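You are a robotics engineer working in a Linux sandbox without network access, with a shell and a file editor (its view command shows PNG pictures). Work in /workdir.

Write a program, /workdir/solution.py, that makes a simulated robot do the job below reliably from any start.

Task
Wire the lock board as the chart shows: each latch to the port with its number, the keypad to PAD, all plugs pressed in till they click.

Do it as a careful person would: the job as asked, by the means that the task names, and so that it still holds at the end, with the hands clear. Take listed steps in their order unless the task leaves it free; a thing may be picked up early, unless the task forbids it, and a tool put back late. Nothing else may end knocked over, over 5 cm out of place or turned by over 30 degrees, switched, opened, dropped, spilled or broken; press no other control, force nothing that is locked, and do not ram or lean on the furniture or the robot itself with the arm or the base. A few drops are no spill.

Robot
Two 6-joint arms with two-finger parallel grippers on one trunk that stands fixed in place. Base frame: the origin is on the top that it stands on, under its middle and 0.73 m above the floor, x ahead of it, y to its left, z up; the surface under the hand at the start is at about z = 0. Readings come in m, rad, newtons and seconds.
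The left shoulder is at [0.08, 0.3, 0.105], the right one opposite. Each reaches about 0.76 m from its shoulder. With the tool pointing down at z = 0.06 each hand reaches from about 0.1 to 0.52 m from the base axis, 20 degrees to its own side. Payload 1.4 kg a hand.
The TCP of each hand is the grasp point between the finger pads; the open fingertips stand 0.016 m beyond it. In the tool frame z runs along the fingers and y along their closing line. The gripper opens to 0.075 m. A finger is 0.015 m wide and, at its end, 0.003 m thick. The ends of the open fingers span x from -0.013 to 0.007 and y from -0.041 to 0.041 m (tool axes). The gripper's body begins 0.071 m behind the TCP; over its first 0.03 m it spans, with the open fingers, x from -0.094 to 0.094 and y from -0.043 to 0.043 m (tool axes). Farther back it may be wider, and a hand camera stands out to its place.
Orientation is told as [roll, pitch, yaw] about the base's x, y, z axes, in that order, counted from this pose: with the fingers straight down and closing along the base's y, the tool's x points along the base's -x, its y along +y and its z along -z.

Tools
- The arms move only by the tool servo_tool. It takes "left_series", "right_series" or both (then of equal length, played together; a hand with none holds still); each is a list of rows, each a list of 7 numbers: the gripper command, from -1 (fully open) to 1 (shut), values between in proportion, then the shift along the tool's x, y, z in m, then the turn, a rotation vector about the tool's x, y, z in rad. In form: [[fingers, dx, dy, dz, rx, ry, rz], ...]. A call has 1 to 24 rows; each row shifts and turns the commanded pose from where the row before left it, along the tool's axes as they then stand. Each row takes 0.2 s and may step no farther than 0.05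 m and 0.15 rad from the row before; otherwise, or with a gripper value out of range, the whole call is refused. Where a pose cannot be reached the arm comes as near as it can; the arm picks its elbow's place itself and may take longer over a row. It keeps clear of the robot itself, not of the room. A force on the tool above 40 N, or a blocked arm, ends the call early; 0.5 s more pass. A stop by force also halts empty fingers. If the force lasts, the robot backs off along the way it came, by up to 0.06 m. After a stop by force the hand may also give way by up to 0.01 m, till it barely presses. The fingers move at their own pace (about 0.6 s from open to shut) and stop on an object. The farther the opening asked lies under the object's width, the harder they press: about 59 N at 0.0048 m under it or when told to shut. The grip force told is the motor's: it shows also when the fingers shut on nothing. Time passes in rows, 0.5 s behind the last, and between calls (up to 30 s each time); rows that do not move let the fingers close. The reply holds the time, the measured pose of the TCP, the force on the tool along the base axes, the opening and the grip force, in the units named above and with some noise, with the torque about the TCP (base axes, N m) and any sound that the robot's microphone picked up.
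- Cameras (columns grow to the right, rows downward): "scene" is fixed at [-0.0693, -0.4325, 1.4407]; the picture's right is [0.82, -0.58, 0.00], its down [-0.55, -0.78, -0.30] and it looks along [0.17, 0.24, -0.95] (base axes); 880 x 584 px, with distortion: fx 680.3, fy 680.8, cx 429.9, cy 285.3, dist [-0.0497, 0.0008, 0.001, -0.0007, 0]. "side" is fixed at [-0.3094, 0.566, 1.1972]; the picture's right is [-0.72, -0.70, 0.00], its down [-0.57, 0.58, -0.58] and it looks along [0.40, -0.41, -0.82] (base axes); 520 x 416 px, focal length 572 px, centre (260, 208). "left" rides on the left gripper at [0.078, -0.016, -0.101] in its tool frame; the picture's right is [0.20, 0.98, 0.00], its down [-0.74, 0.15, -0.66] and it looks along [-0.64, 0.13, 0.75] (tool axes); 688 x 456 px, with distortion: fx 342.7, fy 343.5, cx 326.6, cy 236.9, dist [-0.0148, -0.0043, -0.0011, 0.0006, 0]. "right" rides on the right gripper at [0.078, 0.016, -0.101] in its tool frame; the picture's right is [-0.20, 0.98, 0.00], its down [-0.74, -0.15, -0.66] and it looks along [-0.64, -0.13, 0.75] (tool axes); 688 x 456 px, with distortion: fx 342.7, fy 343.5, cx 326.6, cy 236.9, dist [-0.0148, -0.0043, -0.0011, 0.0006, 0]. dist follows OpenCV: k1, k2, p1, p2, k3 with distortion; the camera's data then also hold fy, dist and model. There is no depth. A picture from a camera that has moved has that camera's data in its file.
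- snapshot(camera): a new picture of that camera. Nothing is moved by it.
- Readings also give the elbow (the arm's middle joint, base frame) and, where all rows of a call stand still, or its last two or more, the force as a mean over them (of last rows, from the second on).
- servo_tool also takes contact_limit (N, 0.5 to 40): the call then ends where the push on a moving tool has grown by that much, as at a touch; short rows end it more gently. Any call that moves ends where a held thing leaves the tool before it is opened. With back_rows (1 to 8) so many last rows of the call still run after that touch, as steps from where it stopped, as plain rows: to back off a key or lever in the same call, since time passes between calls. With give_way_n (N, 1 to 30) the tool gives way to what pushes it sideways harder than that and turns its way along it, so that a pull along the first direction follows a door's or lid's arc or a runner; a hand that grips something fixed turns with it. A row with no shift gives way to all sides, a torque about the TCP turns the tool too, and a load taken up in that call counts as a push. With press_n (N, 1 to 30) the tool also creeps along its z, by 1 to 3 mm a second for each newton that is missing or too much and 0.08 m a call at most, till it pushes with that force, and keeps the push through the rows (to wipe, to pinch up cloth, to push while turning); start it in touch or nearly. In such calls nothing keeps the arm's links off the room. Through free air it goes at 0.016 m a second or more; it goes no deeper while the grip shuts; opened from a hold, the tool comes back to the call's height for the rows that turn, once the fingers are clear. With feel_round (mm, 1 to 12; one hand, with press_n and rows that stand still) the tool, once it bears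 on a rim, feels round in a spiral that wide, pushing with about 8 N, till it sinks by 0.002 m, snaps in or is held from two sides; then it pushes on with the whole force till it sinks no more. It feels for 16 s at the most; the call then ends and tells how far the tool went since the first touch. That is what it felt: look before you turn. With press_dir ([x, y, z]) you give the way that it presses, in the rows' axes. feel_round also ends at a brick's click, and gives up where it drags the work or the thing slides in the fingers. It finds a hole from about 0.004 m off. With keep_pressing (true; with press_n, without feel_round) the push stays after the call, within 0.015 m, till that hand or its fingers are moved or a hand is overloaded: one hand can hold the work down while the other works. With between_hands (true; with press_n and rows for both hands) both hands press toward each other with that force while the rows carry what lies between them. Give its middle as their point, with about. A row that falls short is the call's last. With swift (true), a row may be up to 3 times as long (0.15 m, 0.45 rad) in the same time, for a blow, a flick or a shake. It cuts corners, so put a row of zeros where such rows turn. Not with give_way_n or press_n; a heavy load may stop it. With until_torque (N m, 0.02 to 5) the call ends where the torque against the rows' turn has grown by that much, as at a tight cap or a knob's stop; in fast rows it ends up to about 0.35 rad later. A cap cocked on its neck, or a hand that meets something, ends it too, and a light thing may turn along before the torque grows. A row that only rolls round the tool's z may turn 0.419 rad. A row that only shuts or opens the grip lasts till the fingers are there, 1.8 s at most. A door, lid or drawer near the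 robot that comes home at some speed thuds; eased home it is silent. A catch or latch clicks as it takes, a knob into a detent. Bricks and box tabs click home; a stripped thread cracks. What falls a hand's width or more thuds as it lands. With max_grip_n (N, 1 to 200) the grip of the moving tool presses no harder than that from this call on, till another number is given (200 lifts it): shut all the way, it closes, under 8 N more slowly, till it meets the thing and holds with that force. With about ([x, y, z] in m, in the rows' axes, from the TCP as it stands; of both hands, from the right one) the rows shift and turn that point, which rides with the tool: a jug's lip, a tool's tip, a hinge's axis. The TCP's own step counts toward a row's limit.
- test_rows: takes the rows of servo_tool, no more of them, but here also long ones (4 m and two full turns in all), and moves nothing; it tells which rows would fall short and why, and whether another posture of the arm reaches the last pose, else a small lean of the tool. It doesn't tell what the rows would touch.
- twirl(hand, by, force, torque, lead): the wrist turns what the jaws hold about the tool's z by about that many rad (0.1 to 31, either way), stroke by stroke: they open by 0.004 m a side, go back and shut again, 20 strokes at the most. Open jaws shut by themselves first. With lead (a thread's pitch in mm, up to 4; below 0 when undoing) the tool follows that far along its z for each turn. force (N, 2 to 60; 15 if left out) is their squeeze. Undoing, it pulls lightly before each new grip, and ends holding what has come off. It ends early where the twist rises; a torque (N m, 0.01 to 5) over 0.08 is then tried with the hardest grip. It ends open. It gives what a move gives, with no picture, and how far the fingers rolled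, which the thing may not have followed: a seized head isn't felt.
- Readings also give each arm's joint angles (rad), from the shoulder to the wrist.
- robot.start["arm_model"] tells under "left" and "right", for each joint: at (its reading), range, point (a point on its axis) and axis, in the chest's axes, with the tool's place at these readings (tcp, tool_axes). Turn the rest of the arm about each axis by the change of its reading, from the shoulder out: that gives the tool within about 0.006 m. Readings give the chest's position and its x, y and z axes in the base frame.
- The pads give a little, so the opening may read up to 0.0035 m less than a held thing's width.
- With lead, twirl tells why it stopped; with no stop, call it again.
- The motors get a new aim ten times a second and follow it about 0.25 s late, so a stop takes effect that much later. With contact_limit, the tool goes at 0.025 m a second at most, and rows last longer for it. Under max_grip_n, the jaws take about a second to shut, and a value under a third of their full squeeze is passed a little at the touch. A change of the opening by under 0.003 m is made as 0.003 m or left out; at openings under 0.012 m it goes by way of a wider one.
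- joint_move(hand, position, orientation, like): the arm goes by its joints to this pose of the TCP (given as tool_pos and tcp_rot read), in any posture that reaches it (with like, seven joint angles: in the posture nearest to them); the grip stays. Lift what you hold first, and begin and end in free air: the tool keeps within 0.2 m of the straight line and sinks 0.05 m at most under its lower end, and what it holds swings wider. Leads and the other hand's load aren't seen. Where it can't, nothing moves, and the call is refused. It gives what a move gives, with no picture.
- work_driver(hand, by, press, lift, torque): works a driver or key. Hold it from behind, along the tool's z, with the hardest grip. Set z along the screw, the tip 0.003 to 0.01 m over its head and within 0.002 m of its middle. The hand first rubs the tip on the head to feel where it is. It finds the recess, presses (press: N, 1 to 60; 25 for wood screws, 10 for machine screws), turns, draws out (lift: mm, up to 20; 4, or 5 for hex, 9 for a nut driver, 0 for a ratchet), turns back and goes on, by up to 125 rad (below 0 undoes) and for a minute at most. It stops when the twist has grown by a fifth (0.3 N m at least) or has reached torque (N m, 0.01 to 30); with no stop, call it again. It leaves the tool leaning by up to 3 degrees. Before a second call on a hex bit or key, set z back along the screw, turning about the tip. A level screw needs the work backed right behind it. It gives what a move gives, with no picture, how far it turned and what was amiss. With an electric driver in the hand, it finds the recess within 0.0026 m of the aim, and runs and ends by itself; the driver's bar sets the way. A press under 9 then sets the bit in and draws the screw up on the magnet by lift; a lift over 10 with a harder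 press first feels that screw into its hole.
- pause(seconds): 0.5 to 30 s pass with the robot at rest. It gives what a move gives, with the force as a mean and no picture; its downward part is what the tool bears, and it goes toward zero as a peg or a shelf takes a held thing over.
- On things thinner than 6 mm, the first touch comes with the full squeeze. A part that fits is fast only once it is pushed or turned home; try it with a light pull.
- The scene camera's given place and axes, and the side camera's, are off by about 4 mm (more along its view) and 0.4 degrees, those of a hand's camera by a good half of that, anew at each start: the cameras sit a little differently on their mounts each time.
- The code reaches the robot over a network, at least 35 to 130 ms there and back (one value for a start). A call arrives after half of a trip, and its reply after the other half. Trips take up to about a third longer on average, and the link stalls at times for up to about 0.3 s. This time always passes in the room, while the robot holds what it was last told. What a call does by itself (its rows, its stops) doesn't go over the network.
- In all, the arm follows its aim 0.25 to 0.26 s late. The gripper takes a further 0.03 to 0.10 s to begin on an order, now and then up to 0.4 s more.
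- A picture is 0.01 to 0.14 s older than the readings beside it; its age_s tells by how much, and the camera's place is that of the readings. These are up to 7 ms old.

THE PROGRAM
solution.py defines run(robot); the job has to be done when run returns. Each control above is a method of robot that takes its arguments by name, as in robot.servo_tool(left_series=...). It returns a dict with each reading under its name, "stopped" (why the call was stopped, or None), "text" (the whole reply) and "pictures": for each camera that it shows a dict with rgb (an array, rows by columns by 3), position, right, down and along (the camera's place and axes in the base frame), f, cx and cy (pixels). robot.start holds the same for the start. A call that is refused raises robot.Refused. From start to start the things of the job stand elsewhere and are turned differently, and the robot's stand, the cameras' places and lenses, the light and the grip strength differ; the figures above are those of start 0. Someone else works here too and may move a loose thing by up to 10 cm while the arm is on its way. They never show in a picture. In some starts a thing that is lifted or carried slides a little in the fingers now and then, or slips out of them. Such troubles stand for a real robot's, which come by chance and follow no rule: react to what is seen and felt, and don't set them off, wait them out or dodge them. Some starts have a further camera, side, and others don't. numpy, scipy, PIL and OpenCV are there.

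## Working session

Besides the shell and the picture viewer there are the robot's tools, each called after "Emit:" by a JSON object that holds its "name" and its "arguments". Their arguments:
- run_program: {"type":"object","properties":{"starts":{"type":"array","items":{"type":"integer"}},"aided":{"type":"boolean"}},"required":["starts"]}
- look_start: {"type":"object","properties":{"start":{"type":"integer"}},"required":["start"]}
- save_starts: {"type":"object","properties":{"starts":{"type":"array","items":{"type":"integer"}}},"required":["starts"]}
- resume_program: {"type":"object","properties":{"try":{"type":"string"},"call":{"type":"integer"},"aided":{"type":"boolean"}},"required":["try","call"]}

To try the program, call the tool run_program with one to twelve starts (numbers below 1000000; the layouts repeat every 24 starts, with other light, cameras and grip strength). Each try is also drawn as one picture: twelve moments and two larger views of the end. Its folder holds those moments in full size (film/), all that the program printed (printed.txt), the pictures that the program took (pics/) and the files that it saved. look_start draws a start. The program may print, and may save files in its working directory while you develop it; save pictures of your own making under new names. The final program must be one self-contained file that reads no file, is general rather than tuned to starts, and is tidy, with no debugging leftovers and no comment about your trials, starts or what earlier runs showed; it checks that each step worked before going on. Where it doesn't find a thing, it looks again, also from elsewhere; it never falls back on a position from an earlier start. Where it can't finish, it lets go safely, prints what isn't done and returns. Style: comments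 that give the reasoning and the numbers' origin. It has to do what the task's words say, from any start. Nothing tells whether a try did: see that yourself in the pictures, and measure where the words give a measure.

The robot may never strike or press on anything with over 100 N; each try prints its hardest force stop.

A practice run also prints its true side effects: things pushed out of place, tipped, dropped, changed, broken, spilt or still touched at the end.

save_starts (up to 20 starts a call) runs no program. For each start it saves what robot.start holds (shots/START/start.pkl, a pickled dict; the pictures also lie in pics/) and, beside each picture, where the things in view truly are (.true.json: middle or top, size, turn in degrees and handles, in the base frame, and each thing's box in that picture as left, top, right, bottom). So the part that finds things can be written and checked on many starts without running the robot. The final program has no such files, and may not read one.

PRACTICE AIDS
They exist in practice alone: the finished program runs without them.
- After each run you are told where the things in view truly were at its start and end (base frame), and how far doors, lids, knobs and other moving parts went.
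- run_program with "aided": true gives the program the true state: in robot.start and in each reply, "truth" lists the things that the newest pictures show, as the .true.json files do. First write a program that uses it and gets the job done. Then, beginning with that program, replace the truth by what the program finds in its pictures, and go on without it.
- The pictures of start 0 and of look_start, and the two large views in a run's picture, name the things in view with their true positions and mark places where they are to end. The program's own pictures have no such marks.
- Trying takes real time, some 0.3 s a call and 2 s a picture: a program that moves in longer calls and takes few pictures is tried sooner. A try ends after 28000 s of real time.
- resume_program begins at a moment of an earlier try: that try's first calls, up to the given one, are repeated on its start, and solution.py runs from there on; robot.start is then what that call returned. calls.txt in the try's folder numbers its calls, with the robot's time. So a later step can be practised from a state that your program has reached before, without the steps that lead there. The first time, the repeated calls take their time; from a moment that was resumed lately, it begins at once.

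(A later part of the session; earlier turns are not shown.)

```bash
cd /workdir; cat src/40_arm.py src/50_room.py
```

```text
# ---------------------------------------------------------------------------
# An arm that learns where it truly is
# ---------------------------------------------------------------------------

# How far each joint trails its command while it moves (rad), and how stiff it is (N m / rad);
# both fitted to the joints' readings against their commands.
FRICTION = np.array([0.0045, 0.012, 0.0, 0.007, 0.010, 0.008, 0.008])
STIFFNESS = np.array([80, 80, np.inf, 80, 20, 20, 20])
SPRING = 300                              # N/m: about what these come to at the fingertips
# The unknowns between readings and truth, with their spread: six joint offsets, the give of
# shoulder and elbow with reach, the plate's place, and a small rest (shift, turn) that holds
# only near the pose where it was seen.
ERROR_SPREAD = np.array([0.03, 0.02, 0.02, 0.04, 0.04, 0.05, 0.03, 0.03, 0.012, 0.012, 0.001,
                         0.001, 0.001, 0.001, 0.005, 0.005, 0.005])
LOCAL = slice(11, 17)
FULL_OPENING = 0.075


class Setback(Exception):
    """A step did not work out; the job goes on from what is then seen."""


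class Arm:
    def __init__(self, robot, hand):
        self.robot, self.hand = robot, hand
        self.mount, self.mount_measured = camera_mount(hand), False
        self.error, self.cov = np.zeros(len(ERROR_SPREAD)), np.diag(ERROR_SPREAD ** 2)
        self.grip = -1.0
        self.heard = ""
        self.q = None
        self.read(robot.start)
        self.command = self.q                   # the joint angles last commanded
        self.open_view = self.masked(robot.start["pictures"][hand])     # what the open fingers leave free

    # -- where the hand is

    def read(self, reply):
        h = self.hand
        R = Rotation.from_euler("xyz", reply[h + "_tcp_rot"]).as_matrix() @ TOOL_DOWN
        # The pose is read more finely than the joints.
        q = inverse(h, np.array(reply[h + "_tool_pos"]), R)
        coarse = np.array(reply[h + "_joint angles"])
        q = q if q is not None and np.abs(q - coarse).max() < 0.02 else coarse
        if self.q is not None:
            kept = np.ones(len(self.error))
            kept[LOCAL] = np.exp(-norm(q - self.q) / 0.6)
            self.error *= kept
            self.cov = self.cov * np.outer(kept, kept) + np.diag((1 - kept ** 2) * ERROR_SPREAD ** 2)
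        self.q = q
        self.opening = reply[h + "_grip_width"]
        self.span = self.opening + reply[h + "_grasp_force"] / 59000     # the pads give by 1 mm for 59 N
        self.heard += str(reply.get("heard", ""))
        self.reply = reply
        return reply

    def true_pose(self, q, error=None):
        error = self.error if error is None else error
        _, _, (shoulder, elbow, _, wrist) = forward(self.hand, q)
        offset = np.array([*error[:2], 0.0, *error[2:6]])
        offset[1] += error[6] * (np.hypot(*(wrist - shoulder)[:2]) - 0.3)
        offset[3] += error[7] * (np.hypot(*(wrist - elbow)[:2]) - 0.25)
        p, R, _ = forward(self.hand, q + offset)
        return p + error[8:11] + error[11:14], rot(error[14:17]) @ R

    @property
    def pose(self):
        return self.true_pose(self.q)

    def at(self, point):
        """Where a point that rides with the tool is."""
        p, R = self.pose
        return p + R @ point

    def joints_for(self, p, R, rounds=3):
        """The readings at which the tool truly has this pose; None if the arm is too short."""
        aim_p, aim_R = p, R
        for _ in range(rounds):
            q = inverse(self.hand, aim_p, aim_R)
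            if q is None:
                return None
            got_p, got_R = self.true_pose(q)
            aim_p, aim_R = aim_p + p - got_p, R @ got_R.T @ aim_R
        return inverse(self.hand, aim_p, aim_R)

    def camera_pose(self, error=None):
        p, R = self.true_pose(self.q, error)
        return R @ self.mount[0], p + R @ self.mount[1]

    def filtered(self, misfit, noise, loose):
        """The error and its covariance after a measurement; misfits beyond `loose` fade out."""
        x, prior = self.error.copy(), np.linalg.inv(self.cov)
        for scale in (8 * loose, 4 * loose, 2 * loose, loose, loose):
            e, J = misfit(x), slope(misfit, x, 1e-4)
            w = 1 / (noise ** 2 * (1 + (e / scale) ** 2) ** 2)
            information = prior + J.T @ (J * w[:, None])
            x -= np.linalg.solve(information, J.T @ (w * e) + prior @ (x - self.error))
        return x, np.linalg.inv(information)

    def picture(self):
        return self.masked(self.robot.snapshot(camera=self.hand)["pictures"][self.hand])

    def masked(self, picture):
        """The picture as a View from the camera's true place, with the hand's own parts masked."""
        if not self.mount_measured and self.opening > 0.03:
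            place = measure_mount(View(picture), self.mount, self.opening)
            if place is not None:
                self.mount, self.mount_measured = (self.mount[0], place), True
        view = View(picture).seen_from(self.camera_pose())
        for polygon in finger_outlines(view, self.mount, self.opening):
            cv2.fillConvexPoly(view.free, np.round(polygon).astype(np.int32), 0.0)
        view.free[355:] = 0                     # the gripper's rails fill the picture's foot
        return view

    def sight_plate(self, view, plate):
        """Correct the arm's error by the plate's landmarks; gives how many of them agree."""
        def centre(error):
            p, R = self.true_pose(self.q, error)
            return p + R[:, 2] * max(p[2], 0.0)

        if view.shows([plate.point(x, y) for x, y, _, _ in MARKS]).sum() < 3:
            return 0
        J = slope(centre, self.error, 1e-4)
        doubt = 1000 * np.sqrt(np.trace(J @ self.cov @ J.T))
        error, cov, agree = self.error, self.cov, 0
        if doubt > 8:
            _, seen = search_plate(view, plate.origin, (0.07, 0.07), plate.yaw)
            points, pixels = seen.marks_in(view, 9.0)
            points = plate.point(*seen.local(points).T)
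        else:
            points, pixels = plate.marks_in(view, 3 * doubt + 3)
        for final in (False, True):
            if len(points) < 3:
                agree = 0
                break

            def misfit(x):
                return (view.project(points, self.camera_pose(x)) - pixels).ravel()

            error, cov = self.filtered(misfit, 0.3, 1.5)
            agree = int((np.linalg.norm(misfit(error).reshape(-1, 2), axis=1) < 1.2).sum())
            if not final:
                view.R, view.t = self.camera_pose(error)
                points, pixels = plate.marks_in(view, 2.4)
        if agree >= (3 if doubt <= 8 else 7):
            self.error, self.cov = error, cov
        else:
            agree = 0
        view.R, view.t = self.camera_pose()
        return agree

    # -- moving

    def send(self, joints, **options):
        """Command these joint angles in turn, in rows within the servo's limits."""
        rows = []
        last_p, last_R, _ = forward(self.hand, self.command)
        for q in np.clip(joints, Q_LOW + 0.002, Q_HIGH - 0.002):
            p, R, _ = forward(self.hand, q)
            turn = rot_vector(last_R.T @ R)
            n = int(max(norm(p - last_p) / 0.049, norm(turn) / 0.148)) + 1
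            rows += [[float(v) for v in (self.grip, *(last_R @ rot(turn * k / n)).T @ (p - last_p) / n, *turn / n)]
                     for k in range(n)]
            last_p, last_R, self.command = p, R, q
        for i in range(0, len(rows), 24):
            try:
                reply = self.read(self.robot.servo_tool(**{self.hand + "_series": rows[i:i + 24]}, **options))
                stopped, short = reply["stopped"], "out of reach" in reply["text"]
            except self.robot.Refused as why:
                stopped, short = why, False
            if stopped or short:
                missed = norm(self.command - self.q) > 0.1 or i + 24 < len(rows)
                self.rebase()
                if stopped or missed:
                    raise Setback(f"the {self.hand} arm was stopped: {stopped or 'out of reach'}")

    def rebase(self):
        """Make the commanded pose known again, by a joint move to where the arm is."""
        self.command = np.clip(self.q, Q_LOW + 0.01, Q_HIGH - 0.01)
        p, R, _ = forward(self.hand, self.command)
        angles = Rotation.from_matrix(R @ TOOL_DOWN).as_euler("xyz")
        self.read(self.robot.joint_move(hand=self.hand, position=p.tolist(), orientation=angles.tolist(),
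                                        like=self.command.tolist()))

    def open_to(self, width):
        """The fingers' opening from the next move on; 0 shuts them."""
        self.grip = 1 - 2 * width / FULL_OPENING

    def wait(self, rows=1, **options):
        self.send([self.command] * rows, **options)

    def check_reach(self, joints):
        if min(map(joint_margin, joints)) < -0.05:
            raise Setback(f"the {self.hand} arm does not reach")

    def through(self, joints, **options):
        """Follow joint waypoints, each joint led by its friction so that it arrives."""
        self.check_reach(joints)
        commands, last, lead = [], self.q, np.clip(self.command - self.q, -2.5 * FRICTION, 2.5 * FRICTION)
        for q in joints:
            way, moving = np.sign(q - last), np.abs(q - last) > 0.0012
            # A joint that already pulls the right way keeps the lead that it has shown to need.
            lead = np.where(moving, way * np.where(way * lead > 0.7 * FRICTION, way * lead, FRICTION), lead)
            last = np.where(moving, q, last)
            commands.append(q + lead)
        self.send(commands, **options)

    def move(self, *poses, step=0.03, **options):
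        """Go in straight lines through `poses`, by `step` in a row at most."""
        joints, (last_p, last_R) = [], self.pose
        for p, R in poses:
            turn = rot_vector(R @ last_R.T)
            n = int(max(norm(p - last_p) / step, norm(turn) / 0.125)) + 1
            joints += [self.joints_for(last_p + (p - last_p) * k / n, rot(turn * k / n) @ last_R)
                       for k in range(1, n + 1)]
            last_p, last_R = p, R
        self.through(joints, **options)

    def settle(self, pose, point, tolerance, tries):
        """Nudge the joints until the tool's `point` is within the tolerance of its aim."""
        for _ in range(tries):
            if norm((pose[0] + pose[1] @ point - self.at(point)) * [1, 1, 0.6]) < tolerance:
                break
            self.move(pose)

    def spring(self, q, point, force):
        """How far beyond `q` the soft joints have to be commanded for `point` to push with `force`."""
        def place(q):
            p, R, _ = forward(self.hand, q)
            return p + R @ point

        return force @ slope(place, q, 1e-4) / STIFFNESS

    def bear(self, poses, point, force, rows=2):
        """Go through poses at which `point` pushes with `force`."""
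        joints = [self.joints_for(*pose) for pose in poses]
        self.check_reach(joints)
        lead = self.spring(joints[-1], point, force) + FRICTION * np.tanh((joints[-1] - self.q) / 0.002)
        self.ramp([q + lead for q in joints], [rows] * len(joints))

    def relax(self):
        self.ramp([self.q], [2])

    def ramp(self, stops, rows):
        self.send([q for a, b, n in zip([self.command, *stops], stops, rows) for q in np.linspace(a, b, n + 1)[1:]])

    def land(self, q, descent, point):
        """Lift `point` and stand it down with 3.5 N about where the joint angles `q` put it.

        `descent` is the joints' way for the last 14 mm down. Every joint comes from the same side
        each time, from beyond its play of 0.01 rad, so the point misses by the same each time.
        """
        way = np.where(descent < 0, -1, 1) * (FRICTION > 0)
        lead, run_up = way * FRICTION, way * np.maximum(np.abs(descent), 0.015)
        over = q - 0.3 * descent + lead
        self.ramp([self.q - 0.7 * descent - lead, q - run_up - lead, over, over, q + 0.2 * descent + lead,
                   q + 0.2 * descent + lead + self.spring(q, point, -3.5 * UP)], [2, 2, 3, 1, 2, 1])
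# ---------------------------------------------------------------------------
# What the hand has to keep clear of
# ---------------------------------------------------------------------------

def finger_balls():
    """One finger as balls (x, y, z, radius), with its pad in the plane y = 0."""
    balls = []
    for z in np.array([12.7, 6, -1, -8, -16, -27, -40, -55]) / 1000:
        x0, x1, y0, y1 = (np.interp(-z, -FINGER[:, 0], FINGER[:, k]) for k in range(1, 5))
        r = (y1 - y0) / 2
        balls += [[x, y0 + r, z, r] for x in np.linspace(x0 + r, x1 - r, int((x1 - x0) / 0.011) + 2)]
    return np.array(balls)


FINGER_BALLS = finger_balls()
# The gripper's body, its motor and the camera, in tool axes, from the robot's data and pictures.
BODY_BALLS = np.array([[x, y, -0.086, 0.016] for x in (-0.08, -0.055, -0.03, -0.003) for y in (-0.029, 0, 0.029)]
                      + [[-0.044, 0, -0.13, 0.04], [0.085, 0.012, -0.108, 0.026], [0.085, -0.012, -0.108, 0.026]])
# The camera pole and the arms' feet and columns, as wide as test_rows keeps the hand off them.
TRUNK_BALLS = np.array([[0, 0, 0.01, 0.065]] + [[0, 0, z, 0.03] for z in np.arange(0.06, 0.5, 0.04)]
                       + [[0.06, s * y, 0, 0.058] for s in (1, -1) for y in (0.23, 0.3, 0.37)]
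                       + [[0.06, s * 0.3, z, r] for s in (1, -1) for z, r in ((0.05, 0.058), (0.105, 0.066))])
HANG = np.array([-0.04, 0.0, 0.0])        # where a held lead's cord turns downward from the leaning hand
CHART_LEAN, CHART_FOOT, CHART_WIDTH = np.radians(30), 128.0, 410.0
# Boxes on the plate and round it, with the level of their tops (mm over the bench). The keypad
# counts as 5 mm higher, for its keys. After the latches come their bolts and the plate's screws,
# then the neighbour's station, the side wall, the back wall and the cartons behind the robot.
BOXES = np.array([(0, 0, 2000, 2000, 0), (*PLATE_BOX, 3), (*BOARD_BOX, 18), (*KEYPAD_BOX, 23)]
                 + [(*box, 18) for box in LATCH_BOX.values()]
                 + [(x, 207 * np.sign(y), 9, 5, 18) for x, y in LATCH.values()]
                 + [(x, y, 5, 5, 6) for x in (-190, 94) for y in (-212, 212)]
                 + [(0, 1470, 2000, 1000, 110), (0, -1940, 2000, 1000, 2000),
                    (1375, 0, 1000, 2000, 2000), (-1550, 0, 1000, 2000, 200)], float)


def box_distance(*beyond):
    """The distance from boxes, negative within, given by how much each half size is exceeded."""
    return np.linalg.norm(np.maximum(beyond, 0), axis=0) + np.minimum(np.max(beyond, 0), 0)


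def arm_balls(arm, q, opening):
    """Hand and links as balls in the base frame. The farther from the fingertips, the less well
    their place is known, so they grow by 6 % of that distance."""
    finger = FINGER_BALLS + [0, opening / 2, 0, 0]
    hand = np.vstack([finger, finger * [1, -1, 1, 1], BODY_BALLS])
    hand[:, 3] += 0.06 * np.maximum(0.0127 - hand[:, 2], 0)
    p, R = arm.true_pose(q)
    hand[:, :3] = hand[:, :3] @ R.T + p
    shoulder, elbow, pitch, yaw = forward(arm.hand, q)[2]
    links = np.vstack([np.linspace(shoulder, elbow, 5)[3:], np.linspace(elbow, pitch, 5)[1:], yaw])
    return np.vstack([hand, np.c_[links, np.full(len(links), 0.055)]])


def thinned(hand, joints):
    """Of closely spaced waypoints, those that make one servo row each."""
    poses = [forward(hand, q)[:2] for q in joints]
    kept, (last_p, last_R) = [], poses[0]
    for q, pose, (p, R) in zip(joints[1:], poses[1:], poses[2:]):
        if norm(p - last_p) > 0.043 or norm(rot_vector(last_R.T @ R)) > 0.14:
            kept.append(q)
            last_p, last_R = pose
    return kept + [joints[-1]]


def plug_balls(plug):
    return np.array([[*(plug.place + z * plug.nose), r]
                     for z, r in ((0.016, 0.003), (0.006, 0.008), (-0.006, 0.008), (-0.019, 0.004))])


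def find_chart(views, plate):
    """The chart's span along the plate's y (mm), from its two green columns; else all it could take."""
    z, y = np.mgrid[30:200:5.0, -450:451:5.0]
    face = plate.point(CHART_FOOT + 15 + z * np.tan(CHART_LEAN), y, z - 1000 * TOP)
    rgb = np.array([view.sample(view.balanced(), face) for view in views])
    green = np.any((rgb[..., 1] - rgb[..., 0]) / (rgb[..., 1] + 10) > 0.25, 0).mean(0)
    middles = np.arange(-150, 151, 5)
    score = [min(green[np.abs(y[0] - middle - side) < 45].mean() for side in (-135, 135)) for middle in middles]
    middle, doubt = (middles[np.argmax(score)], 20) if max(score) > 0.25 else (0, 110)
    return middle - CHART_WIDTH / 2 - doubt, middle + CHART_WIDTH / 2 + doubt


class Room:
    def __init__(self, plate, arms):
        self.plate, self.arms = plate, arms
        self.chart = -315.0, 315.0
        self.seated = {}                        # the plugs that have clicked, by socket
        self.loose = []                         # the other plugs, as last seen
        self.failed = []                        # tool poses at which the step in hand went wrong

    def on_bench(self, place):
        """Whether a place belongs to this work: in the arms' reach, between the bench's end and
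        the neighbour's station, and not on the chart."""
        x, y, _ = self.plate.local(place)
        return (min(norm(place - arm_base(hand)) for hand in SIDE) < 0.66 and place[0] > 0 and -610 < y < 470
                and not (x > CHART_FOOT + 25 and self.chart[0] + 20 < y < self.chart[1] - 20))

    def seems_seated(self, plug):
        """Whether a plug that was seen is one of the seated ones. From afar these seem up to 25 mm off."""
        return any(norm(plug.place - other.place) < (0.03 if plug.nose[2] < -0.85 else 0.015)
                   for other in self.seated.values() if other.kind == plug.kind)

    def ground_at(self, place):
        """The level on which a plug there would rest: that of a box if it is well over one, else the bench's."""
        inside = np.all(np.abs(self.plate.local(place)[:2] - BOXES[:, :2]) < BOXES[:, 2:4] - 4, axis=1)
        return TOP if BOXES[inside, 4].max(initial=0) > 10 else 0.0

    def obstacles(self, arm, target=None, now=False):
        """Balls for the trunk, all plugs but `target`, and the other arm: as it is now, or parked."""
        other = self.arms["left" if arm.hand == "right" else "right"]
        limb = arm_balls(other, other.q if now else self.rest(other), FULL_OPENING)[2 * len(FINGER_BALLS) - 10:]
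        balls = [TRUNK_BALLS, limb + [0, 0, 0, 0.045]]
        for plug in [*self.seated.values(), *self.loose]:
            if target is None or norm(plug.place - target.place) > 0.013:
                balls.append(plug_balls(plug))
        return np.vstack(balls)

    def gap(self, arm, q, opening, obstacles):
        """The least distance between the arm at these joint angles and the room."""
        balls = arm_balls(arm, q, opening)
        x, y, z = self.plate.local(balls[:, :3]).T[:, :, None] + np.array([0, 0, 1000 * TOP])[:, None, None]
        middle_x, middle_y, half_x, half_y, top = BOXES.T
        boxes = box_distance(np.abs(x - middle_x) - half_x, np.abs(y - middle_y) - half_y, z - top)
        before = (CHART_FOOT - x) * np.cos(CHART_LEAN) + z * np.sin(CHART_LEAN)
        chart = np.max([before, self.chart[0] - y, y - self.chart[1]], 0)
        others = cdist(balls[:, :3], obstacles[:, :3]) - obstacles[:, 3]
        return (np.hstack([boxes / 1000, chart / 1000, others]).min(1) - balls[:, 3]).min()

    def strain(self, arm, poses, opening, obstacles):
        """A cost that grows near the joints' ends, the room and poses that failed; inf if it can't be."""
        joints = [arm.joints_for(*pose, rounds=1) for pose in poses]
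        margin = min(map(joint_margin, joints))
        if margin < 0.03:
            return np.inf
        gap = min(self.gap(arm, q, opening, obstacles) for q in joints)
        alike = sum(np.exp(-(norm(p - poses[0][0]) / 0.05) ** 2 - 2 * (3 - np.trace(R.T @ poses[0][1])))
                    for p, R in self.failed)
        return np.inf if gap < -0.001 else 0.15 / margin + np.exp(-gap / 0.004) + 3 * alike

    def route(self, arm, goal, height):
        """Joint waypoints to `goal` and the least gap along them.

        They lie on a line in joint space, but the shoulder leans back as far as it takes to
        pass at `height` and clear of things.
        """
        obstacles = self.obstacles(arm, now=True)
        ends = [arm.true_pose(q)[0] for q in (arm.q, goal)]
        length = norm(ends[1] - ends[0]) + 0.04 * np.abs(goal - arm.q)[4:].max()
        n = int(max(length / 0.012, norm(goal - arm.q) / 0.05)) + 1
        joints, least = [], np.inf
        for share in np.arange(1, n) / n:
            line = arm.q + (goal - arm.q) * share
            level = min(height, ends[0][2] + 1.5 * length * share, ends[1][2] + 1.5 * length * (1 - share))
            leaning = [q for q in line - np.outer(np.arange(0, 0.8, 0.025), np.eye(7)[1]) if outreach(q) > 0.08]
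            q = next((q for q in leaning if (arm.true_pose(q)[0][2] >= level or q is leaning[-1])
                      and self.gap(arm, q, arm.opening, obstacles) > 0.008), line)
            if q is line:
                least = min(least, self.gap(arm, line, arm.opening, obstacles))
            joints.append(q)
        return thinned(arm.hand, [arm.q, *joints, goal]), least

    @staticmethod
    def raised(arm, height):
        """Joint angles with the TCP straight over its place; the hand leans outward as far as that takes."""
        p, R = arm.pose
        axis = np.cross(p - arm_base(arm.hand), UP)
        options = [arm.joints_for(np.r_[p[:2], max(p[2], height)], rot(lean * axis / norm(axis)) @ R)
                   for lean in np.arange(0, 0.9, 0.1)]
        return next((q for q in options if joint_margin(q) > 0), arm.q)

    def rest(self, arm):
        """Joint angles with the arm drawn in, high, and turned 80 degrees away from the plate."""
        x, y, _ = self.plate.origin - arm_base(arm.hand)
        away = np.arctan2(y, x) + SIDE[arm.hand] * np.radians(80)
        return inverse(arm.hand, arm_base(arm.hand) + 0.24 * heading(away) + 0.11 * UP,
                       tool_axes(away + np.pi, np.radians(-35)))

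    def viewpoint(self, arm, points, earlier=(), steep=1.0):
        """Cost, pose and line of sight for a look at the points, unlike the `earlier` lines of sight.

        `steep` is the sine of the best angle for that line against the bench.
        """
        # The line of sight through the middle of the picture's upper half, clear of the fingers.
        sight = np.array([-0.39, 0.08 * SIDE[arm.hand], 0.917])
        target = (np.min(points, 0) + np.max(points, 0)) / 2
        obstacles, best = self.obstacles(arm), (np.inf, None, None)
        for facing, tilt, far in itertools.product(range(0, 360, 30), range(-30, 46, 15), (0.25, 0.3, 0.35)):
            R = tool_axes(np.radians(facing), np.radians(tilt))
            ray = R @ sight
            camera = target - far * ray
            p = camera - R @ arm.mount[1]
            q = inverse(arm.hand, p, R)
            if joint_margin(q) > 0:
                # Best from near by, but with the fingers over the arching cords.
                hidden = 1 - arm.open_view.seen_from((R @ arm.mount[0], camera)).shows(points).mean()
                cost = (8 * far + 4 * abs(steep + ray[2]) + 6 * hidden + 30 * max(0.16 - p[2], 0)
                        + 0.6 * norm(q - arm.q) + sum(4 * np.exp(-norm(ray - other) / 0.3) for other in earlier))
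                if cost < best[0]:
                    cost += self.strain(arm, [(p, R)], FULL_OPENING, obstacles)
                    best = min(best, (cost, (p, R), ray), key=first)
        return best

    def open_ground(self):
        """Places round board and latches, and how far each is from boxes, chart, plugs and wired cords."""
        x, y = np.mgrid[-260:90:20, -330:331:20]
        outside = (x < -130) | (np.abs(y) > 210)
        x, y = x[outside, None], y[outside, None]
        middle_x, middle_y, half_x, half_y, _ = BOXES[2:].T
        edges = box_distance(np.abs(x - middle_x) - half_x, np.abs(y - middle_y) - half_y)
        # The hand needs 30 mm more room before the chart than a finger does.
        chart = np.max([CHART_FOOT - x, self.chart[0] - y, y - self.chart[1]], 0) - 30
        places = self.plate.point(x[:, 0], y[:, 0], np.full(len(x), -16))
        taken = [plug.place for plug in [*self.seated.values(), *self.loose]] + [
            place for _, a, b in WIRING if a in self.seated and b in self.seated
            for place in np.linspace(self.seated[a].place, self.seated[b].place, 6)]
        return places, np.hstack([edges / 1000, chart / 1000, cdist(places, np.reshape(taken, (-1, 3))) - 0.01]).min(1)

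    def on_open_ground(self, arm, pose, plug):
        """The tool's pose moved down to open ground that it can reach, as near to `plug` as may be."""
        (places, clear), obstacles = self.open_ground(), self.obstacles(arm)
        options = [(place + 0.004 * UP, pose[1]) for place in places[clear > min(0.035, 0.7 * clear.max())]]
        return min(options, key=lambda option: 30 * norm(option[0] - plug.place)
                   + self.strain(arm, [backed(option, 0.02), backed(option, 0.055)], RELEASE_OPENING, obstacles))

    def detour(self, start, by, goal):
        """How much longer a cord gets on seated plugs that it may catch, if its end goes to `goal` by way of `by`."""
        swept = np.float32([start, by, goal])[:, :2].copy()
        caught = [plug.place for plug in self.seated.values()
                  if cv2.pointPolygonTest(swept, plug.place[:2].tolist(), True) > -0.03]
        return max([norm(place - start) + norm(goal - place) - norm(goal - start) for place in caught], default=0.0)

    def hanging(self, arm, place, levels):
        """Joint angles that hang a held lead over `place` from each of the levels; None if there are none.

        The hand has to lean outward to get so high. It rolls so that the cord leaves it sideways.
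        """
        x, y, _ = place - arm_base(arm.hand)
        obstacles, options = self.obstacles(arm), []
        for lean, roll in itertools.product(np.radians(range(45, 91, 5)), (1.7, -1.7)):
            R = tool_axes(np.arctan2(y, x) + np.pi, -lean) @ rot_z(roll)
            poses = [(np.r_[(place - R @ HANG)[:2], level], R) for level in levels]
            cost = self.strain(arm, poses, 0.015, obstacles)
            if cost < np.inf:
                joints = [arm.joints_for(*pose) for pose in poses]
                options.append((cost + 2 * lean + 0.3 * norm(joints[0] - arm.q), joints))
        return min(options, key=first)[1] if options else None
```

```bash
cd /workdir; sed -n 275,435p src/70_job.py; sed -n 130,165p src/20_plate.py; sed -n 222,299p src/30_plug.py
```

```text
    # -- handling a plug

    def approach(self, planner, grasp):
        """Close in on a plug with a new look at each stage; gives the Grasp as revised, and its pose."""
        arm, plug = planner.arm, grasp.plug
        self.tried.append(plug.place)
        self.use(arm)
        arm.open_to(PICK_OPENINGS[0])
        self.travel(arm, backed(grasp.pose(plug), 0.055), HIGH)
        near = 0                                # how many looks were taken from just over the plug
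        for looks in range(8):
            plug = self.track(self.look(arm), plug)
            if not looks or not grasp.suits(plug):
                grasp = planner.grasp(plug, near=grasp.axes)[1] or grasp
            if not grasp.suits(plug):
                raise Setback("the plug can't be taken as it lies")
            pose = grasp.pose(plug)
            turn = norm(rot_vector(arm.pose[1].T @ pose[1]))
            off = norm((pose[1].T @ (arm.at(GRIP) - pose[0]) - GRIP)[:2]) + 0.015 * turn
            if off > (0.016 if near else 0.025) or turn > 0.6:
                arm.move(backed(arm.pose, 0.02))
                self.travel(arm, backed(pose, 0.055), LOW)
                near = 0
            elif near and off < grasp.opening / 2 - 0.0085 + 0.002 * (near - 1):
                return grasp, pose
            else:
                arm.open_to(grasp.opening)
                arm.move(*[backed(pose, by) for by in ((0.018,) if near else (0.03, 0.018))], step=0.012)
                near += 1
        raise Setback("the plug keeps moving")

    def close_on(self, arm, pose, seated):
        """Go the last way down to a plug and shut the fingers on it."""
        arm.move(backed(pose, 0.007), pose, step=0.008)
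        arm.settle(pose, GRIP, 0.002, 1)
        miss = pose[0] + pose[1] @ GRIP - arm.at(GRIP)
        if miss @ pose[1][:, 2] > 0.004:
            # A cord under the fingers holds the soft arm off, so it is pressed down with up to 5 N.
            arm.bear([pose], GRIP, min(SPRING, 5 / norm(miss)) * miss)
        # A finger that meets something fixed at full speed strikes it hard; under 8 N they shut slowly.
        # A seated plug can't slide between the pads, so the squeeze grows only while both bear on it.
        arm.open_to(0)
        for squeeze in (7, 15, 30, 45, 200) if seated else (7, 200):
            arm.wait(max_grip_n=squeeze)
            if squeeze >= 30:
                self.check_grip(arm)

    def pick(self, planner, grasp):
        """Take a plug and lift it, out of its socket if it is in one; gives it as held."""
        arm, room = planner.arm, self.room
        grasp, pose = self.approach(planner, grasp)
        seated = grasp.plug in room.seated.values()
        self.close_on(arm, pose, seated)
        mate = mate_of(grasp.plug, room.loose)
        room.loose = [other for other in room.loose if norm(other.place - arm.at(GRIP)) > 0.015 and other is not mate]
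        self.spares = list(room.loose)
        if seated:
            self.pull_out(arm, grasp, pose)
        self.way_out = room.on_open_ground(arm, pose, planner.anchor or grasp.plug) if seated else pose
        arm.through([room.raised(arm, pose[0][2] + 0.05)])
        guess = Held(planner.kind, arm.span > 0.0144, grasp.held.place, grasp.held.angle)
        return self.see_held(arm, guess, 0.006, 0.45)

    def pull_out(self, arm, grasp, pose):
        """A plug comes out of its socket at about 9 N, and is heard to."""
        for force in (10, 15):
            arm.bear([shifted(pose, 0.012 * UP)], grasp.held.tip, force * UP, 4)
            if "pop" in arm.heard:
                arm.heard = ""
                self.room.seated = {socket: plug for socket, plug in self.room.seated.items() if plug is not grasp.plug}
                return
        raise Setback("the plug does not come out")

    @staticmethod
    def check_grip(arm):
        """The body's sides measure 14 and 15 mm, or 1 mm more if askew; a cord that is caught with it adds 3."""
        if not 0.0132 < arm.span < 0.0166:
            raise Setback("the fingers hold no plug by its body")

    def look_in_hand(self, arm):
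        self.check_grip(arm)
        return self.look(arm).seen_from(arm.mount)

    def glance(self, arm, guess, shift=0.003, turn=0.2):
        """Quality and pose of the plug in the fingers. A cord that crosses it may suggest a wrong pose,
        so one far from the guess has to fit clearly better."""
        view = self.look_in_hand(arm)
        near = fit_held(view, guess, shift, turn)
        wide = fit_held(view, guess, 0.009, 0.7) if near[0] < 0.6 else near
        return wide if wide[0] > near[0] + 0.1 else near

    def see_held(self, arm, guess, *doubt):
        """The plug in the fingers. If a cord hides it, the hand rises and swivels for another look."""
        quality, held = self.glance(arm, guess, *doubt)
        if quality < 0.55:
            p, R = shifted(arm.pose, 0.025 * UP)
            arm.move((p, R))
            arm.through([max((arm.joints_for(p, rot_z(by) @ R) for by in (0.5, -0.5)), key=joint_margin)])
            quality, held = max(self.glance(arm, guess, *doubt), (quality, held), key=first)
        if quality < 0.4:
            raise Setback("the plug sits badly in the fingers")
        return held

    def turn(self, planner, turn, height):
        """Turn the plug in the fingers against a wall, step by step; gives it as then held."""
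        arm = planner.arm
        self.travel(arm, shifted(turn.pose(turn.held, turn.held, RUN_UP), 0.022 * UP), height)
        held, force, gap = self.see_held(arm, turn.held), 4.0, RUN_UP
        for steps in itertools.count():
            left = turn.sense * (held.angle - turn.angle)
            now, then = (planner.insertion(plug)[0] for plug in (held, turned(held, turn.angle)))
            if left < np.radians(6) or now <= then + turn_risk(held):
                break
            if steps == 7 or force > 10:
                self.room.failed.append(arm.pose)
                break
            aim = turned(held, held.angle - turn.sense * left / np.ceil(left / np.radians(25)))
            start, (p, R) = turn.pose(held, aim, gap), turn.pose(aim, aim)
            arm.move(shifted(start, 0.016 * UP), start, step=0.012, max_grip_n=LIGHT_GRIP)
            arm.settle(start, held.tip, 0.002, 2)
            arm.bear([turn.pose(held, aim), (p, R)], held.tip, force * turn.way)
            # By how much the hand has fallen short tells what force was lacking.
            force = max(force + SPRING * (p + R @ held.tip - arm.at(held.tip)) @ turn.way, 2.5)
            # The wall hides the plug's front, so the look is taken over it.
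            clear = shifted(arm.pose, -0.003 * turn.way)
            arm.move(clear, shifted(clear, 0.018 * UP))
            held = self.see_held(arm, turned(held, (held.angle + 2 * aim.angle) / 3), 0.004, 0.35)
            if turn.sense * (held.angle - turn.angle) > left + np.radians(10):
                gap = RUN_UP + 0.004            # it has turned backward, so it came down on top of the wall
        arm.move(shifted(arm.pose, 0.012 * UP), max_grip_n=200)
        return held

    def gauged(self, arm, held):
        """The plug that stands on the board's level, seen anew if it shows well.

        A picture tells the line of sight to it well but its distance only to 1.5 mm. Weighed
        against the arm's 0.7 mm in height, a tip that seems 1 mm too high is 1 mm farther off.
        """
        _, held = max(fit_held(self.look_in_hand(arm), held, 0.003, 0.2), (0.45, held), key=first)
        sight, down = (held.place - arm.mount[1]) / norm(held.place - arm.mount[1]), -arm.pose[1][2]
        high = np.clip(arm.at(held.tip)[2] - TOP, -0.006, 0.006)
        return held.at(held.place + high * (sight + (1 - sight @ down) * down), held.angle)

    def enter(self, arm, held, facing, hole, aside):
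        """Stand the plug beside the socket, then on it, each time corrected by the last miss.

        Gives the plug as held once its tip has sunk into the socket's mouth, else None.
        """
        pose = upright_pose(held, facing, hole + aside)
        landing, above = arm.joints_for(*pose), arm.joints_for(*shifted(pose, 0.014 * UP))
        arm.check_reach([landing, above])
        descent = landing - above
        arm.land(landing, descent, held.tip)
        if "snap" in arm.heard:
            return held
        # The joints' play accounts for a miss of 7 mm at most; beyond that a cord holds the hand back.
        if norm((arm.at(held.tip) - hole - aside)[:2]) > 0.012:
            return None
        held, aim = self.gauged(arm, held), hole
        # What is left in doubt is mostly the distance from the camera, so the search runs that way.

# ---------------------------------------------------------------------------
# The lock board
# ---------------------------------------------------------------------------
# Sizes in mm, measured on the part by photogrammetry. The origin lies midway between ports 2
# and 5, x toward the chart, y to the left. Board, latches and keypad end in one plane, TOP.

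TOP = 0.018
PORT = {n: (42 - 42 * ((n - 1) % 3), 28 if n <= 3 else -28) for n in range(1, 7)}
LATCH = {n: (62 - 80 * ((n - 1) // 2), 150 if n % 2 else -150) for n in range(1, 7)}
PAD, KEYPAD = (-82, 0), (-165, -97)
SOCKETS = {"keypad": KEYPAD, "PAD": PAD, **{f"latch {n}": LATCH[n] for n in LATCH},
           **{f"port {n}": PORT[n] for n in PORT}}
# The blue lead may lie on the red ones, so it goes first. Leads 2 and 5 have the least cord to
# spare, so each goes first on its side, while there is nothing in its way to catch on.
WIRING = [("blue", "keypad", "PAD")] + [("red", f"latch {n}", f"port {n}") for n in (2, 4, 6, 5, 3, 1)]
OTHER_END = {a: b for _, *ends in WIRING for a, b in (ends, ends[::-1])}
# Boxes as centre x, y and half sizes.
PLATE_BOX = (-48, 0, 155, 225)
BOARD_BOX = (-9, 0, 95, 70)
KEYPAD_BOX = (-164.5, -135, 26.5, 55)
LATCH_BOX = {n: (x, 167 * np.sign(y), 26, 35) for n, (x, y) in LATCH.items()}
# The print's letters as strokes (right, down) in hundredths of their height.
STROKES = {
    "1": [[-23, -27, 5, -41, 3, 41], [-23, 44, 28, 44]],
    "2": [[-24, -28, -14, -40, 3, -42, 18, -37, 24, -21, 17, -6, -16, 24, -28, 41, 26, 41]],
    "3": [[-24, -30, -12, -40, 3, -42, 19, -35, 23, -21, 9, -1, -3, -1, 10, -1, 25, 18, 20, 35, 1, 42,
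           -16, 39, -26, 28]],
    "4": [[17, 45, 15, -44, -33, 22, 31, 25]],
    "5": [[22, -42, -21, -41, -23, -2, 3, -9, 20, -3, 27, 18, 19, 36, 3, 42, -13, 40, -25, 30]],
    "6": [[21, -33, 10, -41, -6, -41, -19, -31, -26, -5, -21, 27, -11, 39, 4, 42, 19, 35, 26, 18, 20, 0,
           7, -7, -17, -2, -22, 12]],
    "7": [[-23, -40, 24, -39, -1, 8, -9, 37]],
    "8": [[-5, -2, -14, -5, -22, -23, -16, -36, 0, -40, 15, -36, 23, -25, 12, -3, -15, 0, -25, 21, -18, 36,
           0, 41, 18, 36, 25, 20, 18, 6, 9, -3]],
    "9": [[-20, 32, -10, 38, 4, 39, 18, 30, 24, 9, 20, -26, 12, -37, -2, -40, -18, -35, -24, -17, -19, 0,

def either_side(view, plug):
    """The plug as it is or rolled by a quarter, whichever fits better; its sides differ by 1 mm only."""
    fits = [refine_plug(view, plug.kind, (plug.axes @ rot_z(roll), plug.place), plug.flat, plug.ground)
            for roll in (0, np.pi / 2)]
    return max(fits, key=lambda fit: fit.quality + 0.02 * (fit is fits[0]))


def rise_of(view, plug):
    """How far a seated plug seems raised, and the weight of that sight (1 / mm2); None if it isn't seen.

    It is not seen if its colour fails to fill its place, or if it stands as high as before its click, 6 mm.
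    """
    def pose_of(x):
        # Its cord leans it by up to 3 degrees about the end of its nose, which could pass for a rise.
        lean = rot([x[2], x[3], 0])
        return lean @ plug.axes @ rot_z(x[0]), plug.place + x[1] * UP + 0.02 * (lean[:, 2] - UP)

    x, quality = fit_plug(view, plug.kind, pose_of, np.zeros(4), [0.3, 0.012, 0.05, 0.05])
    core = np.array([CORNERS * SHAPE[plug.kind].half * [a, a, b] for a in (0.1, 0.5) for b in (0.2, 0.6)])
    filled = view.sample(view.colour(plug.kind), placed(core, plug.pose)).mean()
    # A cord of the other colour may cross it; then its outline has to make up for that.
    if not (filled > -0.2 and x[1] < 0.0042 if quality > 0.45 else filled > 0.55):
        return None
    # A full outline is placed to 0.25 pixels. With its rounded top, a plug at home seems 0.35 mm low.
    pixels_per_mm = norm(np.diff(view.project([plug.place, plug.place + 0.001 * UP]), axis=0))
    return x[1] + 0.00035, (quality * pixels_per_mm / 0.25) ** 2 * (quality > 0.3)


def mate_of(plug, others):
    """The other plug of an untouched lead, if it is among these: level, parallel, and 48 mm beside it."""
    for other in others:
        between = other.place - plug.place
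        if (plug.flat and other.flat and plug.nose @ other.nose > 0.97 and abs(norm(between) - 0.048) < 0.006
                and abs(between @ plug.nose) < 0.007):
            return other
    return None


def plug_at(view, kind, place, ground):
    """The plug that best explains the coloured patch round the line of sight to `place`."""
    shifts = np.array([[a, b] for a in (-1, 0, 1) for b in (-1, 0, 1)]) @ view.R[:, :2].T * 0.003
    best = None
    for axes in (FLAT, ATTITUDES):
        score = cover(view, kind, np.repeat(axes, 9, 0), place + np.tile(shifts, (len(axes), 1))).reshape(-1, 9)
        left = score.max(1)
        for _ in range(1 if axes is FLAT else 4):
            k = left.argmax()
            plug = refine_plug(view, kind, (axes[k], place + shifts[score[k].argmax()]), axes is FLAT, ground)
            # Lying flat is by far the likeliest, so another attitude must fit clearly better.
            if best is None or plug.quality > best.quality + 0.05 * best.flat:
                best = plug
            left[axes[:, :, 2] @ axes[k, :, 2] > 0.93] = -np.inf
        if best.quality > 0.82:
            break
    return either_side(view, best)


def plugs_in(view, kind, wanted, ground_at, height):
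    """The plugs in a picture, sought where the colour is as thick as one at about that height over the ground."""
    depth = cv2.distanceTransform((view.colour(kind) > 0.2).astype(np.uint8), cv2.DIST_L2, 5)
    rows, cols = np.nonzero((depth >= cv2.dilate(depth, np.ones((7, 7)))) & (depth > 2.5))
    tried, found = [], []
    for k in np.argsort(-depth[rows, cols]):
        ray = view.rays([cols[k], rows[k]])[0]
        ground = ground_at(view.t + ray * (TOP + height - view.t[2]) / min(ray[2], -1e-6))
        far = (ground + height - view.t[2]) / min(ray[2], -1e-6)
        place = view.t + far * ray
        # A body is 5 to 10 mm from its middle to its outline, a cord 2 mm.
        if (ray[2] > -0.3 or not 0.0045 < depth[rows[k], cols[k]] * far / view.f < 0.015 or not wanted(place)
                or any(norm(place - other) < 0.012 for other in tried)):
            continue
        tried.append(place)
        plug = plug_at(view, kind, place, ground)
        if plug.quality > 0.4:
            found.append(plug)
    found.sort(key=lambda plug: -plug.quality)
    return [plug for k, plug in enumerate(found) if all(norm(plug.place - o.place) > 0.012 for o in found[:k])]
```

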